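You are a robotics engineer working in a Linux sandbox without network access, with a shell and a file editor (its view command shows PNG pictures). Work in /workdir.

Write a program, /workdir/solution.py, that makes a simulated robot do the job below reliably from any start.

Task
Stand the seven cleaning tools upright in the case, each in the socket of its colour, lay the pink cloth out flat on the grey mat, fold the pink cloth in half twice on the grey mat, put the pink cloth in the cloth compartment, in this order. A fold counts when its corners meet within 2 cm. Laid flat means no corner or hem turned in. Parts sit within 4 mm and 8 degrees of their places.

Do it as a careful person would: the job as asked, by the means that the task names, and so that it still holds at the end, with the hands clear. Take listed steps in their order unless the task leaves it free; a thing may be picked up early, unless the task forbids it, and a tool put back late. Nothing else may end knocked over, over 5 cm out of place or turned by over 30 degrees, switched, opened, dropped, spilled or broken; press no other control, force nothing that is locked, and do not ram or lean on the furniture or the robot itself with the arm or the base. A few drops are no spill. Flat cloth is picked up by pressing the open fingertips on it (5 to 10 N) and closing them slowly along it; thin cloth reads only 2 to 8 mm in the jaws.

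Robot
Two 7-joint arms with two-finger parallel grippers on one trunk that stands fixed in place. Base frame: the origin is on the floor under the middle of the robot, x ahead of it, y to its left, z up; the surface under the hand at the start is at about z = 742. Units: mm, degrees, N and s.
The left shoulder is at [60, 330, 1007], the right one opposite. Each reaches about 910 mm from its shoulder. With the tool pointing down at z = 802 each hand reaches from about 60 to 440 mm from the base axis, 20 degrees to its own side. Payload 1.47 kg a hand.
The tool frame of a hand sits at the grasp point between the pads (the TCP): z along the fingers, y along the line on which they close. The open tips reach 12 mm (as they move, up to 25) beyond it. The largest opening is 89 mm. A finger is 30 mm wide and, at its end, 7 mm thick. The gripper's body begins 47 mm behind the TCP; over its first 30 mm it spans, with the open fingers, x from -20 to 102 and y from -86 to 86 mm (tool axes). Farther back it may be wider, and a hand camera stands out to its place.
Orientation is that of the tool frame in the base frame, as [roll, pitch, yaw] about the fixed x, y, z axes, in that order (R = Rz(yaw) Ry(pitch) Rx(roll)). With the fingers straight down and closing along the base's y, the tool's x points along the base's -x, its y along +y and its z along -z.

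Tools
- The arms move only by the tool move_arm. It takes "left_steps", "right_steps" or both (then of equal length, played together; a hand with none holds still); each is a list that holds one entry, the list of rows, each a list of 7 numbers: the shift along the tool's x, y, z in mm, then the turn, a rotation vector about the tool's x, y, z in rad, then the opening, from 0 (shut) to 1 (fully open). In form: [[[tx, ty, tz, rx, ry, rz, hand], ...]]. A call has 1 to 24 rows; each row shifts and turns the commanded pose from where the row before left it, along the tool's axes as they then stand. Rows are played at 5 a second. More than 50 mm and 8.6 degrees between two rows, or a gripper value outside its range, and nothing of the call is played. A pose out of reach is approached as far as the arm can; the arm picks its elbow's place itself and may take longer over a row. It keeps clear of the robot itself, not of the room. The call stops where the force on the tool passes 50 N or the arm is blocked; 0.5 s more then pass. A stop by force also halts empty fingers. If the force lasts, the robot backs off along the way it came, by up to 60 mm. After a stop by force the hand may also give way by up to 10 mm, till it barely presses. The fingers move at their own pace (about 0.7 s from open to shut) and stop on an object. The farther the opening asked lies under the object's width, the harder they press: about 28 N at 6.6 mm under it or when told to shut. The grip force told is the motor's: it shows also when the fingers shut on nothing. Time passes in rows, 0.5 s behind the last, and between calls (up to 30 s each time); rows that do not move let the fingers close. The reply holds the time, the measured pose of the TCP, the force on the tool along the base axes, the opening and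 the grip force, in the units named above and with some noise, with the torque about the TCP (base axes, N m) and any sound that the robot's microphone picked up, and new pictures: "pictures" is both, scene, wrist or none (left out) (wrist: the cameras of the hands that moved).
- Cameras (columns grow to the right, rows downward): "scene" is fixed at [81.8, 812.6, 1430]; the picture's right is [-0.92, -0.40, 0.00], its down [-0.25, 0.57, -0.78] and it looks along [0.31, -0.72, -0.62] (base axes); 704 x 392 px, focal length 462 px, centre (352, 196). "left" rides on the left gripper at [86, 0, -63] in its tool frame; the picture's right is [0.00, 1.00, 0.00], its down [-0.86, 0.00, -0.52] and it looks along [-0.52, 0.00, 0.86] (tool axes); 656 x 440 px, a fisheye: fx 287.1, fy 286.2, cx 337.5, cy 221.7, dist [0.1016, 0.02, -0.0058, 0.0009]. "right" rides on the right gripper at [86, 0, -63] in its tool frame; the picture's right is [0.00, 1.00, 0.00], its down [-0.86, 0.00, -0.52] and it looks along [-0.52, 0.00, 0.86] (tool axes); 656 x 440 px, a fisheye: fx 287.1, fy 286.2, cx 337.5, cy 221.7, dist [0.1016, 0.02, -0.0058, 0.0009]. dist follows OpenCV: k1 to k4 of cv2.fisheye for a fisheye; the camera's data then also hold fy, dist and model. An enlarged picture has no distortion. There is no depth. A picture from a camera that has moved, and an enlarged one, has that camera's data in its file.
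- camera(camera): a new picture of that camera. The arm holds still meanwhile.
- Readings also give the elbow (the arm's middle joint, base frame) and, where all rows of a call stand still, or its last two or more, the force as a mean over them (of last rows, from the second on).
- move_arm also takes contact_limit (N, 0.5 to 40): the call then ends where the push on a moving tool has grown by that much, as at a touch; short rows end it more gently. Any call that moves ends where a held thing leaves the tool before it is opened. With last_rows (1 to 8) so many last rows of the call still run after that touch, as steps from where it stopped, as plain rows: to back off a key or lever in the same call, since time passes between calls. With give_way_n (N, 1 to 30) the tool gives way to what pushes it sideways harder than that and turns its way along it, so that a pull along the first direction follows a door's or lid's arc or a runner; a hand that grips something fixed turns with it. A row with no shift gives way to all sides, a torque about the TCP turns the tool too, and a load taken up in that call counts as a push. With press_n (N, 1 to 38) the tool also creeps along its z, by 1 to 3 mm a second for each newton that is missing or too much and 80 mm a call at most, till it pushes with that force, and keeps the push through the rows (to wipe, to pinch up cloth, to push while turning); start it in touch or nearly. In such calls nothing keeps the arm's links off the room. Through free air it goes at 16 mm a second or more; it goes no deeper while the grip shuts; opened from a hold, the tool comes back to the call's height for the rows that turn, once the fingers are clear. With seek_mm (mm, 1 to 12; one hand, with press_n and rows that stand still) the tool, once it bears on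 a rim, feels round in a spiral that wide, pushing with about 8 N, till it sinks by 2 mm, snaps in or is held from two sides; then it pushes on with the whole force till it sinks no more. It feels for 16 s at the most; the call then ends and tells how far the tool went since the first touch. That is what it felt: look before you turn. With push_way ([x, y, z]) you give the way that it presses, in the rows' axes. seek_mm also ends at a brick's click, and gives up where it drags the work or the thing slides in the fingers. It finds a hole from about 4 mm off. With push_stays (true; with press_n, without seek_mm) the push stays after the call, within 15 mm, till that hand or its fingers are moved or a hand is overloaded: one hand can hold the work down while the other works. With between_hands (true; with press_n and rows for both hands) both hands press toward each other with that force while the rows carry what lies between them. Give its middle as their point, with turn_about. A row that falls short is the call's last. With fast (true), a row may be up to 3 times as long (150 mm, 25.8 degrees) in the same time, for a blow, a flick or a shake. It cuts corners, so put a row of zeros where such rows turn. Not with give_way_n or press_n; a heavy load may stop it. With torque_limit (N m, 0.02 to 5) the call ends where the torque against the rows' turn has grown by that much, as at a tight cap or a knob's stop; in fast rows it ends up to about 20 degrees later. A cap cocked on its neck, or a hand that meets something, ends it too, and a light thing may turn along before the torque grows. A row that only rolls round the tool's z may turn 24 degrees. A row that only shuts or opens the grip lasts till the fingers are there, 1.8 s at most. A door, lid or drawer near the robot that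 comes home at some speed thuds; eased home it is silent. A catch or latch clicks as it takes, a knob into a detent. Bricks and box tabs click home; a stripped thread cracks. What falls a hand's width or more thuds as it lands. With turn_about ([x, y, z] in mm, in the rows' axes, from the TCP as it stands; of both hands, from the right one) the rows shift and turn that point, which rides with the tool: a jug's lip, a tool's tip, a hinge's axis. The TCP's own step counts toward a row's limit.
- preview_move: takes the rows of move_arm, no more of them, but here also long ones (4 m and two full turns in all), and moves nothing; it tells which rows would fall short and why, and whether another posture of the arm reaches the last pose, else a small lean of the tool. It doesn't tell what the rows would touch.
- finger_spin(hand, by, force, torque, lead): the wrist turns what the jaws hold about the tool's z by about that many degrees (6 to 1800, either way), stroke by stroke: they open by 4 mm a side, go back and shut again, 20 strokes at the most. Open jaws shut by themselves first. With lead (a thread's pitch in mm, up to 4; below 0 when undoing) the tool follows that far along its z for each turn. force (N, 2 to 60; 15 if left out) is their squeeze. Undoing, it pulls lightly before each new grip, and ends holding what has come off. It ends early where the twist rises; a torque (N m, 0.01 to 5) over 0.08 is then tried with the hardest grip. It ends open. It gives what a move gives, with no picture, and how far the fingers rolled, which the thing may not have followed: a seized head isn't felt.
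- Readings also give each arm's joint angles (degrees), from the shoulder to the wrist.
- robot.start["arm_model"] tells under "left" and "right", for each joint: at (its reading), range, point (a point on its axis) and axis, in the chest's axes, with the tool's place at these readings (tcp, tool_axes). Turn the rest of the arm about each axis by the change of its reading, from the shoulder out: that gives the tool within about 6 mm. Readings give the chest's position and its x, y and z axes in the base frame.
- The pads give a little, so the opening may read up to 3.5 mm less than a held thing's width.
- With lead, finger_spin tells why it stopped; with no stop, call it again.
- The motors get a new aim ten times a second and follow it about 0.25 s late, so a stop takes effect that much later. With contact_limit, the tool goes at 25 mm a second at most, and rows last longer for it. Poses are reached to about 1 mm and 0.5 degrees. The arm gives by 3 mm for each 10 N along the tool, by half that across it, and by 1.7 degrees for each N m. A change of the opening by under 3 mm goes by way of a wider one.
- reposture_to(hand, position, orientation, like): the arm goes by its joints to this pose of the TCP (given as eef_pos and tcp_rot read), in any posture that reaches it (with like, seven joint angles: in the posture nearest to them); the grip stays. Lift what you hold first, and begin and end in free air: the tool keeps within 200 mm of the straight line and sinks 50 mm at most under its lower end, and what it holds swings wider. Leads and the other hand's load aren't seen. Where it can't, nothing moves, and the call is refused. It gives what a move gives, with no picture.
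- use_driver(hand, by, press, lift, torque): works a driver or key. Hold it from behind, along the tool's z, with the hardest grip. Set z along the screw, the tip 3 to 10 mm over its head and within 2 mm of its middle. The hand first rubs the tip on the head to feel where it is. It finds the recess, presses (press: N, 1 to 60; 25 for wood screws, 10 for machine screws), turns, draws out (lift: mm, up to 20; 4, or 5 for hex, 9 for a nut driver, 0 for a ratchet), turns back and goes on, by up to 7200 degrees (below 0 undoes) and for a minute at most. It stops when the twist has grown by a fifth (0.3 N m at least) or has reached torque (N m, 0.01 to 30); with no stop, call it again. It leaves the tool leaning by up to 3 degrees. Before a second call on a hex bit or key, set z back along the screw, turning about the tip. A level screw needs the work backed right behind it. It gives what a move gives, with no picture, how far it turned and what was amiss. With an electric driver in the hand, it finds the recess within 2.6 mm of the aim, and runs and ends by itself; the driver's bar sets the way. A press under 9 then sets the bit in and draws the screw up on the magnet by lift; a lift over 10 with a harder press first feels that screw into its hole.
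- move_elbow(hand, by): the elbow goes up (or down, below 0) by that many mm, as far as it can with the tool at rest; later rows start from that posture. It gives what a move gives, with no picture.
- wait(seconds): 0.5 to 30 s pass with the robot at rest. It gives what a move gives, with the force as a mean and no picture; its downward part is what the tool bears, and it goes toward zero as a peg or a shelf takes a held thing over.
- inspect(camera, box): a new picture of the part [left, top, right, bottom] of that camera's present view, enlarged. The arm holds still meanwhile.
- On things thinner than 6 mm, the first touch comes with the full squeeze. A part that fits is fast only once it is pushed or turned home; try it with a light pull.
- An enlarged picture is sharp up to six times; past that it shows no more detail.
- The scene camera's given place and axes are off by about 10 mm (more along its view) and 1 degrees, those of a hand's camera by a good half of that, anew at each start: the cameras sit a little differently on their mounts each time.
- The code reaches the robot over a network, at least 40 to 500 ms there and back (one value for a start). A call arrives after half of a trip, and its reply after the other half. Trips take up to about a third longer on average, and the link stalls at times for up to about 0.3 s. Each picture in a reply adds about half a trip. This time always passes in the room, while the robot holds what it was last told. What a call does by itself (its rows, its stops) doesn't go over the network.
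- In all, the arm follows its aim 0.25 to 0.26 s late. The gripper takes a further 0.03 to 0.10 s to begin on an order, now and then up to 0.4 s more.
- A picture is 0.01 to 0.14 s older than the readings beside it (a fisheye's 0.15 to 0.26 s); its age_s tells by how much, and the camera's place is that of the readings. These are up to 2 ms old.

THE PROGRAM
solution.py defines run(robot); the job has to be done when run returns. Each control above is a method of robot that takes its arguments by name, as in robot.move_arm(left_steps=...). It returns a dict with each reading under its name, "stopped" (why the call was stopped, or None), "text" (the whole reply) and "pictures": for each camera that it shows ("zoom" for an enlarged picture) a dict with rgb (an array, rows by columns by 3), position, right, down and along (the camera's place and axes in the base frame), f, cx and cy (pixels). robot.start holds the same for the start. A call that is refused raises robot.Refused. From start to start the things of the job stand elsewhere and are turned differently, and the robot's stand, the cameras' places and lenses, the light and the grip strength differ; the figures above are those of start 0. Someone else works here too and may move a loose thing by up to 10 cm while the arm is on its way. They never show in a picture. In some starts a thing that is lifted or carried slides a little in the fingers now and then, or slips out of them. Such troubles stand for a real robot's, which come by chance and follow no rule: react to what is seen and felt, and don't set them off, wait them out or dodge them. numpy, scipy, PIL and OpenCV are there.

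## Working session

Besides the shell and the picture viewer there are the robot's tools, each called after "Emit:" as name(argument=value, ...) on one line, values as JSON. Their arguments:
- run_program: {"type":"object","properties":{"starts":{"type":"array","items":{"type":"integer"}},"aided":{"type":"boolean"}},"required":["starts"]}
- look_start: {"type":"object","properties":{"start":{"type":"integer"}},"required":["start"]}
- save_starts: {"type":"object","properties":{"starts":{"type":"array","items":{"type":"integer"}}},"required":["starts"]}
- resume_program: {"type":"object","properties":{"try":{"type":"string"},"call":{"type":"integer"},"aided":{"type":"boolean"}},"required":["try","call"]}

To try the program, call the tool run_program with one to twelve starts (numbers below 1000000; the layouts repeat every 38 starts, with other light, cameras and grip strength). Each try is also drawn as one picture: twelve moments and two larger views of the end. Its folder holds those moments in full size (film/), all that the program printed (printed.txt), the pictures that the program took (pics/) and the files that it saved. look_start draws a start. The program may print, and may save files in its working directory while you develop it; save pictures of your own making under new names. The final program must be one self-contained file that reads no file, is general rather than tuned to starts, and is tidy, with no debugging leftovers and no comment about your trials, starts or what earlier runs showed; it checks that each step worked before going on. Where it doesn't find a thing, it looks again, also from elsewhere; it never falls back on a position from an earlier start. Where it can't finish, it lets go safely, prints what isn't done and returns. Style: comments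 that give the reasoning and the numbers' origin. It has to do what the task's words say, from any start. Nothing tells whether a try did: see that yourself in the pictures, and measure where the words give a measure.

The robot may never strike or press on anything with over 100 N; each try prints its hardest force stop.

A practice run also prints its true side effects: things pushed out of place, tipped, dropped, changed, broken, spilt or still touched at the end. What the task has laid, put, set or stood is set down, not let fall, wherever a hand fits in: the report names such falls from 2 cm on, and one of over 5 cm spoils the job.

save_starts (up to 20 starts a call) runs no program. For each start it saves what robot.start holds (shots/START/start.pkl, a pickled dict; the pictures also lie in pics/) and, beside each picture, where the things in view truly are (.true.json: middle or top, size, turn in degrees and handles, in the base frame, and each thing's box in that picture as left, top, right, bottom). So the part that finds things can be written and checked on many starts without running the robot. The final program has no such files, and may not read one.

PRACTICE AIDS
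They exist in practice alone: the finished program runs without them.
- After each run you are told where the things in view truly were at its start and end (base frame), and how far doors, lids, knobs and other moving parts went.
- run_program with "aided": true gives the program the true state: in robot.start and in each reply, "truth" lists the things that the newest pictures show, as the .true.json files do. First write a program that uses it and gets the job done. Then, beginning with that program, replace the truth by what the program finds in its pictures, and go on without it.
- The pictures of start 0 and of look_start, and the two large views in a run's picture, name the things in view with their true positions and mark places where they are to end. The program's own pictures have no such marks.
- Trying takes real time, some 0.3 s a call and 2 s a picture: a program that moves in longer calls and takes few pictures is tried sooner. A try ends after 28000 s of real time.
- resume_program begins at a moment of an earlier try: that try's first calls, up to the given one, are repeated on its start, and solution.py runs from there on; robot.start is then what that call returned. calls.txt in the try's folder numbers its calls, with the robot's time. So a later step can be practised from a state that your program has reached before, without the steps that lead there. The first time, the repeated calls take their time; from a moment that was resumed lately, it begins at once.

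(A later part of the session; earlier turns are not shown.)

```bash
cd /workdir; cat src/65_fold.py
```

```text
# ------------------------------------------------------------------------------------------
# Folding the cloth and putting it away
# ------------------------------------------------------------------------------------------
FOLD_PATH = ((205, 140, 0), (185, 112, 0), (130, 72, 15), (65, 38, 35), (0, 16, 50))
PACKET_PATH = ((175, 160, 0), (165, 135, 0), (130, 105, 0), (80, 65, 0), (25, 25, 0), (0, 10, 0))
# Turning one end over onto the other, as (share of the way, height, lean toward that other end).
FLIP_PATH = ((0, 0, 65), (0.07, 40, 35), (0.25, 70, 5), (0.5, 82, -20), (0.75, 70, -40), (0.93, 40, -55), (1, 18, -55))
OVERHANG, BITE = 32.0, 26.0     # of the end beyond the table, and of the fingers on it
OFF_HEMS = 52.0
PACKET_GAP, PACKET_BITE = 62.0, 48.0


class Folder(Spreader):
    """Lifted at the middles of two opposite sides, the cloth hangs in two halves and is laid down
    folded once. Fingers that pinch from above take only the top layer, so for the second fold
    one end is laid over the table's edge, where a finger gets under both."""

    def __init__(self, site):
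        super().__init__(site)
        self.trails = []        # for each fold made so far, the bearing from it to the free edges

    @property
    def brink(self):
        """The y of the table's right edge."""
        return self.site.mat.middle[1] + TABLE_FROM_MAT[0, 1]

    def is_folded(self, outline, times):
        """Corners that are 20 mm apart would make a side 10 mm longer or leave as much missing."""
        nominal = np.array([HALF, HALF, CLOTH_SIZE / times, CLOTH_SIZE / times])
        if len(self.trails) == times: log('folded?', times, outline.sides, outline.missing)
        return (len(self.trails) >= times and np.all(np.abs(np.sort(outline.sides) - nominal) < 20)
                and outline.missing.max() < 14)

    def flip_poses(self, start, end):
        """The right hand's ideal poses for turning the cloth over, with its tips going from start to end."""
        turn = bearing(end - start)
        return [{self.rig.right: Pose.putting(TIP, at_height(start + share * (end - start), MAT_Z + height), turn - 90, lean * toward(turn))}
                for share, height, lean in FLIP_PATH]

    def fold_once(self, outline):
        """It is laid down wholly on the mat, and then once more with its end over the brink."""
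        mat, plans = self.site.mat, []
        k = outline.side_before(90)
        holds = list(self.pair_holds((outline.mid_side(k), outline.mid_side(k + 2)), ANY_TILT))
        for (cost, hold), x in itertools.product(sorted(holds, key=lambda option: option[0])[:6], mat.middle[0] + np.arange(-100, 101, 20)):
            turn = 180 * round(hold.frame.turn / 180)
            goal = Frame(np.array([x, self.brink - OVERHANG + HALF]) - 48 * toward(turn), turn)
            start = np.array([x, self.brink]) + (HALF / 2 - OFF_HEMS) * toward(turn)
            with suppress(Setback):
                ideals = hold.ideal(goal, *FOLD_PATH[-1]), *self.flip_poses(start, start + (0, CLOTH_SIZE - 2 * BITE))[::3]
                plans.append((cost + sum(map(shortfall, ideals)) / 15 + abs(x - mat.middle[0]) / 200, hold, goal))
        hold, goal = self.choose(plans, FOLD_PATH, "fold the cloth")
        log('fold', goal.middle - mat.middle, goal.turn, hold.leaning, [int(length(p.lean)) for p in hold.poses.values()], shortfall(hold.ideal(goal, *FOLD_PATH[-1])))
        self.pinch(self.hover(hold, outline, FOLD_GAP))
        for place, over in ((Frame(goal.middle + (0, OVERHANG + 28), goal.turn), 0), (goal, 80)):
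            self.hoist(hold, place, *FOLD_PATH[0][:2], over=over)
            self.lay(hold, place, FOLD_PATH)
            self.rig.settle()
            hold = hold.moved(place)
        self.release(hold.poses)
        self.trails, self.known_corners = [goal.turn], goal.to_base([(HALF - 25, -HALF), (HALF - 25, HALF)])

    def scoop(self, pose):
        """Takes the lower finger down outside the overhanging end, in under it and up to this
        pose. Then the upper finger closes on it."""
        hand, inward = self.rig.right, at_height(unit(pose.lean), 0)

        def station(back, height, gap):
            lower = np.array([0, -np.sign(pose.axes[2, 1]) * gap / 2, finger_reach(gap)])
            return Pose.putting(lower, pose.to_base(TIP) - back * inward + height * UP, pose.yaw, pose.lean)

        self.site.travel(hand, station(BITE + 15, 60, 62), 62)
        self.rig.move(*(hand.to(station(*place, 62), stride=12) for place in ((BITE + 15, -OVERHANG), (0, -OVERHANG), (0, 0))),
                      hand.to(station(0, 0, 0), 0, rows=6), hand.to(rows=2))
        self.check_hold([hand])

    def fold_again(self, outline):
        rig, k = self.rig, outline.side_before(90)
        ends = np.roll(outline.quad, -k, axis=0).reshape(2, 2, 2)
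        corners = np.array([max(end, key=lambda point: point @ toward(self.trails[0])) for end in ends])
        end = corners[1] + OFF_HEMS * unit(ends[1].mean(axis=0) - corners[1])
        along = unit(ends[1].mean(axis=0) - ends[0].mean(axis=0))
        span = (end[1] - self.brink + OVERHANG - BITE) / along[1]
        log('flip', end, along, span)
        ideals = self.flip_poses(end - span * along, end - (CLOTH_SIZE + 6 - span) * along)
        self.scoop(ideals[0][rig.right])
        rig.move(*(together(within_reach(ideal), stride=12) for ideal in ideals[1:]))
        self.check_hold([rig.right])
        self.release([rig.right])
        self.trails[1:], self.known_corners = [bearing(end - start)], corners[1:]

    def packet_holds(self, spine):
        """(cost, hold) for the left hand across the last fold, one finger beside the cloth: that
        is the one edge by which all four layers come along."""
        place = at_height(spine.to_base((PACKET_BITE - PACKET_GAP / 2, 0)), MAT_Z)
        options = [(abs(tilt) / 5, Pose.putting(finger_reach(PACKET_GAP) * UP, place + corner_drop(tilt) * UP,
                                                spine.turn + 90 * side, tilt * toward(spine.turn + 90)))
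                   for tilt in (0, 10, -10, 20, -20) for side in (1, -1)]
        frame = Frame(place[:2], spine.turn)
        return [(cost, Hold(frame, poses)) for cost, poses in self.pinches({self.rig.left: options}, PACKET_GAP)]

    def stow(self, outline):
        """Draws the packet into the compartment over a wall that has no tools behind it."""
        site, hand = self.site, self.rig.left
        spine = outline.mid_side(outline.side_before(self.trails[1]))
        middle = site.case.to_base(COMPARTMENT_AT)
        goals = [Frame(middle - 50 * toward(turn), turn) for turn in site.case.turn + np.array([-90, 0, 90])]
        plans = [(cost + length(goal.middle - hand.shoulder[:2]) / 200 + length(goal.to_base((120, 0)) - hand.shoulder[:2]) / 200, hold, goal)
                 for cost, hold in self.packet_holds(spine) for goal in goals]
        hold, goal = self.choose(plans, PACKET_PATH, "put the cloth away")
        log('stow', hold.frame.turn, goal.turn, [length(p.lean) for p in hold.poses.values()])
        self.press(self.hover(hold, outline, PACKET_GAP), 10)
        # The finger on the cloth stays where it is, so that it doesn't shift the top layer.
        self.gather([hand], 10, at_height((PACKET_GAP / 2 - 4) * toward(spine.turn), 0))
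        hold = hold.moved(hold.present)
        self.rig.move(together(hold.at(hold.frame, 25, 80), stride=20), together(hold.at(hold.frame, 60, 150), stride=20))
        load = level_grid(hand.tip, 80, hand.tip[2] - 125, 20)
        site.travel(hand, hold.at(goal, *PACKET_PATH[0])[hand], load=load)
        self.check_hold([hand])
        self.lay(hold, goal, PACKET_PATH)
        self.release([hand])

    def is_stowed(self):
        site, hand = self.site, self.rig.left
        middle = at_height(site.case.to_base(COMPARTMENT_AT), CASE_FLOOR)
        self.rig.move(hand.to(hand.view_pose(middle, 330, above=18), OPEN))
        self.rig.settle()
        outline = Outline.seen(hand.look_closely(level_grid(middle, 130, CASE_FLOOR, 130)), middle, 160, CASE_FLOOR + 5)
        log('stowed?', outline.sides, outline.missing, np.abs(site.case.to_local(outline.points) - COMPARTMENT_AT).max(axis=0))
        return outline is not None and np.abs(site.case.to_local(outline.points) - COMPARTMENT_AT).max() < COMPARTMENT_SIZE / 2 + 5

    def step(self):
        """Looks at the cloth and does what comes next. Tells whether that has finished the job.
        A fold that has come out badly is spread out again."""
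        try:
            outline = self.look()
            if self.is_folded(outline, 2):
                self.stow(outline)
                return self.is_stowed()
            if self.is_folded(outline, 1):
                self.fold_again(outline)
            elif self.is_flat(outline):
                self.fold_once(outline)
            else:
                self.trails = []
                self.spread(outline)
        except Astray:
            self.trails = []
            self.fetch()
        return False
```

```bash
cd /workdir; cat src/55_handling.py; cat w/exp22.py; cat w/hooks.py; ls runs/071_start7
```

```text
# ------------------------------------------------------------------------------------------
# Pinching cloth up, carrying it and laying it down
# ------------------------------------------------------------------------------------------
PINCH_GAP = 45.0    # from a narrower start, the pleat is too low to be held
FOLD_GAP = 58.0     # a taller pleat comes more evenly from both sides
HOVER = 55.0
PRESS, DRAW = 8.0, 5.0      # N on the cloth, to pinch it and to slide it
THINNEST = 0.7      # the fingers read under 0.3 mm on nothing and over 1 mm on cloth


def together(poses, rise=0.0, **options):
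    """One leg of a move for several hands; a hand whose pose is None stays where it is."""
    return {hand: hand.to(pose and pose + rise * UP, **options)[hand] for hand, pose in poses.items()}


def within_reach(poses):
    """These poses, each leaning as much more or less as its arm needs."""
    return {hand: hand.raised(pose, 0) for hand, pose in poses.items()}


def shortfall(poses):
    """By how many degrees in all the hands would miss the leans of these poses."""
    return sum(length(pose.lean - poses[hand].lean) for hand, pose in within_reach(poses).items())


def arm_clearance(poses, gap):
    """The room between the two hands and arms (55 mm in radius, elbows up) at these poses."""
    shapes = []
    for hand, pose in poses.items():
        back = pose.to_local(hand.shoulder)
        wrist = pose.to_base(at_height(WRIST_ASIDE * unit(back[:2]), -WRIST_BACK))
        span, out = length(wrist - hand.shoulder), unit(wrist - hand.shoulder)
        along = (UPPER_ARM ** 2 - FOREARM ** 2 + span ** 2) / (2 * span)
        elbow = hand.shoulder + along * out + np.sqrt(max(UPPER_ARM ** 2 - along ** 2, 0)) * unit(UP - out[2] * out)
        links = np.r_[np.linspace(pose.to_base(-WRIST_BACK * UP), wrist, 4), np.linspace(wrist, elbow, 14)]
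        shapes.append([(pose.to_base(hand_points(hand, gap)[::3]), 0), (links, 55)])
    return min(cKDTree(a).query(b)[0].min() - radius_a - radius_b
               for (a, radius_a), (b, radius_b) in itertools.product(*shapes))


def pleat_poses(edge, tilts):
    """(cost, pose) for the ways to pinch a pleat into an edge, closing along it. Tilted inward,
    the fingers stand on their outer corners, just within the edge; otherwise on the inner ones."""
    for (rank, tilt), side in itertools.product(enumerate(tilts), (1, -1)):
        corner, inside = (-15, 6) if tilt > 0 else (15, 26 + tilt / 3)
        yield rank, Pose.putting(np.array([side * corner, 0, finger_reach(PINCH_GAP)]),
                                 at_height(edge.to_base((inside, 0)), MAT_Z),
                                 edge.turn + 90 - 90 * side, tilt * toward(edge.turn))


@dataclass(frozen=True)
class Hold:
    """The hands' poses on the cloth, with a frame between them whose x points to where the
    cloth is to trail from them, and the share of a path's lean that there is room for."""
    frame: Frame
    poses: dict
    leaning: float = 1.0

    def moved(self, frame):
        """The same hold in another frame, which it gets to by the shorter turn."""
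        frame = Frame(frame.middle, wrap(frame.turn, self.frame.turn))
        return Hold(frame, {hand: pose.moved_with(self.frame, frame) for hand, pose in self.poses.items()}, self.leaning)

    def ideal(self, frame, back=0.0, height=0.0, lean=0.0):
        """The poses when the hold is back short of another frame and that much higher, with
        the fingers leaning toward the trailing cloth."""
        poses, turning = {}, swing(self.leaning * lean * toward(frame.turn)).as_matrix()
        for hand, pose in self.moved(frame).poses.items():
            tip, axes = pose.to_base(TIP) + at_height(back * toward(frame.turn), height), turning @ pose.axes
            poses[hand] = Pose.with_axes(tip - axes @ TIP, axes, pose.yaw)
            # One hand alone can turn the other way round instead.
            if len(self.poses) > 1 and abs(pose.yaw - hand.heading(tip)) > WRIST_TURN:
                raise Setback(f"the {hand.name} wrist can't turn that far")
        return poses

    def at(self, *station, **more):
        return within_reach(self.ideal(*station, **more))

    @property
    def present(self):
        """Where the frame of a one-handed hold has been taken to by now."""
        (hand, pose), = self.poses.items()
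        start, now = (Frame(each.to_base(TIP)[:2], each.yaw) for each in (pose, hand.pose))
        return Frame(now.to_base(start.to_local(self.frame.middle)), self.frame.turn + now.turn - start.turn)

    @property
    def width(self):
        return length(np.subtract(*(pose.to_base(TIP)[:2] for pose in self.poses.values())))

    def widened(self, by):
        """The same hold with each hand that much further from the middle."""
        middle = np.mean([pose.to_base(TIP) for pose in self.poses.values()], axis=0)
        return replace(self, poses={hand: pose + by * unit(at_height(pose.to_base(TIP) - middle, 0))
                                    for hand, pose in self.poses.items()})


class Handler:
    """The motions that all work on the cloth is made of."""

    def __init__(self, site):
        self.site, self.rig = site, site.rig

    # -------------------------------------------------------------------------- planning
    def crowding(self, poses, gap=0.0):
        """0 where the hands have ample room at these poses, and infinite where they have none."""
        for hand, pose in poses.items():
            if (not hand.reaches(pose) or abs(wrap(pose.yaw - hand.heading(pose.tcp))) > WRIST_TURN - 14
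                    or self.site.clearance((pose + 6 * UP).to_base(hand_points(hand, gap))) < 5):
                return np.inf
        room = arm_clearance(poses, gap) if len(poses) > 1 else np.inf
        return max(40 - room, 0) / 10 if room > 15 else np.inf

    def pinches(self, options, gap=FOLD_GAP):
        """(cost, poses) for the combinations of each hand's options that there is room for."""
        usable = [[(cost, hand, Pose(pose.tcp, wrap(pose.yaw, hand.heading(pose.tcp)), pose.lean)) for cost, pose in choices
                   if self.holding(hand) or hand.reaches(pose + 50 * UP) and self.crowding({hand: pose}, gap) == 0][:6]
                  for hand, choices in options.items()]
        for combination in itertools.product(*usable):
            poses = {hand: pose for _, hand, pose in combination}
            cost = sum(cost + (wrap(pose.yaw - hand.heading(pose.tcp)) / 170) ** 4 for cost, hand, pose in combination)
            cost += self.crowding(poses, gap)
            if len(poses) > 1 and arm_clearance({hand: pose + (0 if self.holding(hand) else HOVER) * UP
                                                 for hand, pose in poses.items()}, gap) < 5:
                continue
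            if cost < np.inf:
                yield cost, poses

    def place(self, turn, shape, stations, shift=(0, 0)):
        """The cost and the best frame with that turn for laying down a shape: on the mat, still
        well within it after a shift, and with each hand's stations in its easy reach. All of
        these are given in that frame."""
        mat, turned = self.site.mat, Frame(np.zeros(2), turn)
        middles = level_grid(mat.middle, 190, 0, 5).reshape(-1, 1, 3)[..., :2]
        laid, shifted = (mat.to_local(middles + turned.to_base(points)) for points in (shape, np.add(shape, shift)))
        cost = ((np.maximum(np.abs(laid) + 15 - MAT_SIZE / 2, 0) / 4) ** 2
                + (np.maximum(np.abs(shifted) + 35 - MAT_SIZE / 2, 0) / 25) ** 2).sum(axis=(1, 2))
        cost += length(shifted.mean(axis=1)) / 300
        for hand, points in stations.items():
            distance = length(middles + turned.to_base(points) - hand.shoulder[:2])
            cost += ((np.maximum(distance - 660, 0) / 50) ** 2 + (np.maximum(310 - distance, 0) / 25) ** 2).sum(axis=1)
        return cost.min(), Frame(middles[np.argmin(cost), 0], turn)

    def choose(self, plans, path, purpose):
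        """Hold and goal of the best (cost, hold, goal), counting the room along the path too."""
        least, best = np.inf, None
        plans = [(cost + 4 * (1 - leaning), replace(hold, leaning=leaning), goal)
                 for cost, hold, goal in plans for leaning in (1, 0.6, 0.2)]
        for cost, hold, goal in sorted(plans, key=lambda plan: plan[0]):
            if cost >= least:
                break
            with suppress(Setback):
                cost += max(self.crowding(hold.at(goal, *station)) for station in (path[0], *path[-2:]))
                if cost < least:
                    least, best = cost, (hold, goal)
        if best is None:
            raise NoRoom(f"there is no room to {purpose}")
        return best

    # -------------------------------------------------------------------------- moving
    def holding(self, hand):
        return hand.asked_gap < 1 and hand.gap > THINNEST

    def check_hold(self, hands):
        if not all(self.holding(hand) for hand in hands):
            raise Slipped("the cloth is not between the fingers")

    def hover(self, hold, outline, gap=PINCH_GAP):
        """Brings the open hands over their places and makes sure that the cloth is still there."""
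        hands = [hand for hand in self.rig.hands if hand in hold.poses and not self.holding(hand)]
        for hand in self.rig.hands:
            if hand not in hold.poses and not self.holding(hand):
                self.rig.rest(hand)
        # The hand that is over the mat goes first, and each comes in from its own side.
        for hand in sorted(hands, key=lambda hand: length(hand.tip[:2] - outline.middle)):
            self.site.travel(hand, hold.widened(15).at(hold.frame, height=HOVER + 15)[hand], gap)
        self.rig.settle()
        if len(hands) == len(hold.poses) and not outline.still_in(hands[-1].look()):
            raise Setback("the cloth is no longer where it was")
        return {hand: hold.poses[hand] for hand in hands}

    def press(self, poses, force):
        self.rig.move(together(poses, 30, stride=20), together(poses, 15, stride=15))
        self.rig.move(together(poses, 5, stride=10))
        self.rig.move(together(dict.fromkeys(poses), rows=8), press_n=force)

    def gather(self, hands, force=PRESS, slide=np.zeros(3)):
        """Closes the pressing fingers slowly, while the hand slides so far, and lifts a little."""
        rig = self.rig
        rig.move(together({hand: hand.pose + slide for hand in hands}, gap=0, rows=10),
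                 together(dict.fromkeys(hands), rows=2), press_n=force)
        closed = {hand: hand.pose for hand in hands}
        rig.move(together(closed, 10, stride=5), together(closed, 30, stride=15))
        self.check_hold(hands)

    def pinch(self, poses):
        self.press(poses, PRESS)
        self.gather(poses)

    def hoist(self, hold, goal, back, height, over):
        """Lifts the cloth till it hangs, moving over it by that much so as not to drag it, and
        takes it to where laying it down begins."""
        start, end = hold.frame.to_base((over, 0)), goal.to_base((back, 0))
        frames = [Frame(start + share * (end - start), hold.frame.turn + share * (goal.turn - hold.frame.turn))
                  for share in np.linspace(0, 1, 6 if len(hold.poses) > 1 else 2)]
        self.rig.move(together(hold.at(hold.frame, over / 2, height / 2), stride=25),
                      *(together(hold.at(frame, 0, height), stride=25) for frame in frames))
        self.check_hold(hold.poses)

    def stretch(self, hold, goal, back, height):
        """Moves the hands apart till the cloth between them is taut, and eases it a little."""
        if not self.rig.move(together(hold.widened(45).at(goal, back, height), stride=4), contact_limit=2):
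            raise Slipped("the cloth did not come taut")
        taut = Hold(goal, {hand: hand.pose for hand in hold.poses})
        hold = hold.widened((taut.width - hold.width - 4) / 2)
        self.rig.move(together(hold.at(goal, back, height)))
        return hold

    def lay(self, hold, goal, path):
        """Lets the cloth come to rest, then draws it down along the path."""
        rig = self.rig
        rig.move(together(hold.at(goal, *path[0]), stride=25), together(dict.fromkeys(hold.poses), rows=3))
        rig.move(*(together(hold.at(goal, *station), stride=np.clip(before[1] / 8, 10, 25))
                   for before, station in zip(path, path[1:])))
        self.check_hold(hold.poses)

    def release(self, hands):
        """Opens the fingers a little and rises. Leaning fingers first draw out sideways, or the
        lower one would lift the cloth again."""
        poses, drawn = {hand: hand.pose + 6 * UP for hand in hands}, {}
        for hand, pose in poses.items():
            across = unit(at_height(pose.axes[:, 1], 0))
            drawn[hand] = hand.raised(pose + -75 * (pose.axes[:, 2] @ across) * across, 4)
        self.rig.move(together(poses, gap=20, rows=3), together(drawn, stride=10))
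        self.rig.move(together({hand: hand.raised(pose, 80) for hand, pose in drawn.items()}, stride=25))

    def draw(self, hands, frame, ahead, apart):
        """Draws the cloth that trails from the frame along under the pressing fingers, which
        also move apart, and takes the hands off it."""
        def present():
            return Hold(frame, {hand: hand.pose for hand in hands})

        self.rig.move(together(present().widened(apart).at(frame, -ahead), stride=6), press_n=DRAW)
        self.rig.move(together(present().at(frame, height=20), stride=10), together(present().at(frame, height=95)))


def run(robot):
    site=resumed(robot,*CFG); f=Folder(site); rig=site.rig
    try:
        f.fold_once(f.look()); o=f.look(); f.is_folded(o,1); sceneshot(site,o.grown(30))
        f.fold_again(o); o=f.look(); f.is_folded(o,2); sceneshot(site,o.grown(30))
        f.stow(o); f.is_stowed(); sceneshot(site,level_grid(site.case.to_base(COMPARTMENT_AT),90,750,90).reshape(-1,3))
    except Exception:
        log(traceback.format_exc())
def keep(v,h,tag='p',**k):
    pickle.dump(dict(pic={k: x for k, x in v.picture.items() if k != 'rgb'}, png=cv2.imencode('.png', v.picture['rgb'])[1], position=v.position, axes=v.axes, white=v.white, tip=h.tip, yaw=h.pose.yaw, truth=ctruth(), **k), open(tag+'%04d.pkl' % _N[0], 'wb')); shot(v,tag)
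_LAST=[None]; _HOLD=[None]; _BOOK=[None]
def rel(site,name,goal,hands=None):
    if hands:
        T=np.array([h.tip for h in hands]); sceneshot(site, np.r_[T+[100,100,30],T-[100,100,-30],at_height(T+[100,100,0],742),at_height(T-[100,100,0],742)])
    else: site.rig.robot.camera(camera='scene')
    C=ctruth(); log(name,'max',max(cspread()[0],default=0),np.c_[goal.to_local(C),C[:,2]-742].round().astype(int).tolist(),'top',TRUTH['pink cloth']['top_z']-742)
_pre(Handler,'lay',lambda s,hold,g,path:path==PACKET_PATH and rel(s.site,'hang',g,list(hold.poses)))
_hook(Handler,'lay',lambda r,s,hold,g,path:path==FOLD_PATH and rel(s.site,'ONCE',g))
_hook(Folder,'fold_once',lambda r,s,o:rel(s.site,'FOLDED',s.site.mat))
_hook(Folder,'scoop',lambda r,s,p:(rel(s.site,'scooped %.1f'%s.rig.right.gap,s.site.mat),shot(s.rig.right.look())))
_hook(Folder,'fold_again',lambda r,s,o:rel(s.site,'FOLDED',s.site.mat))
_hook(Folder,'is_stowed',lambda r,s:log('STOWED',r,cspread(),(s.site.case.to_local(ctruth())-COMPARTMENT_AT).round().tolist()))
def tipshot(h): pass
def _limit(s,*a):
    if _SIM[0]>LIMIT: raise TimeoutError
_pre(Folder,'spread',_limit); _pre(Folder,'draw_out',_limit)
LIMIT=9999
calls.txt
film
film.png
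log.txt
o0008.pkl
o0008.png
o0043.pkl
o0043.png
pics
printed.txt
s0045.png
solution.py
t0051.png
```

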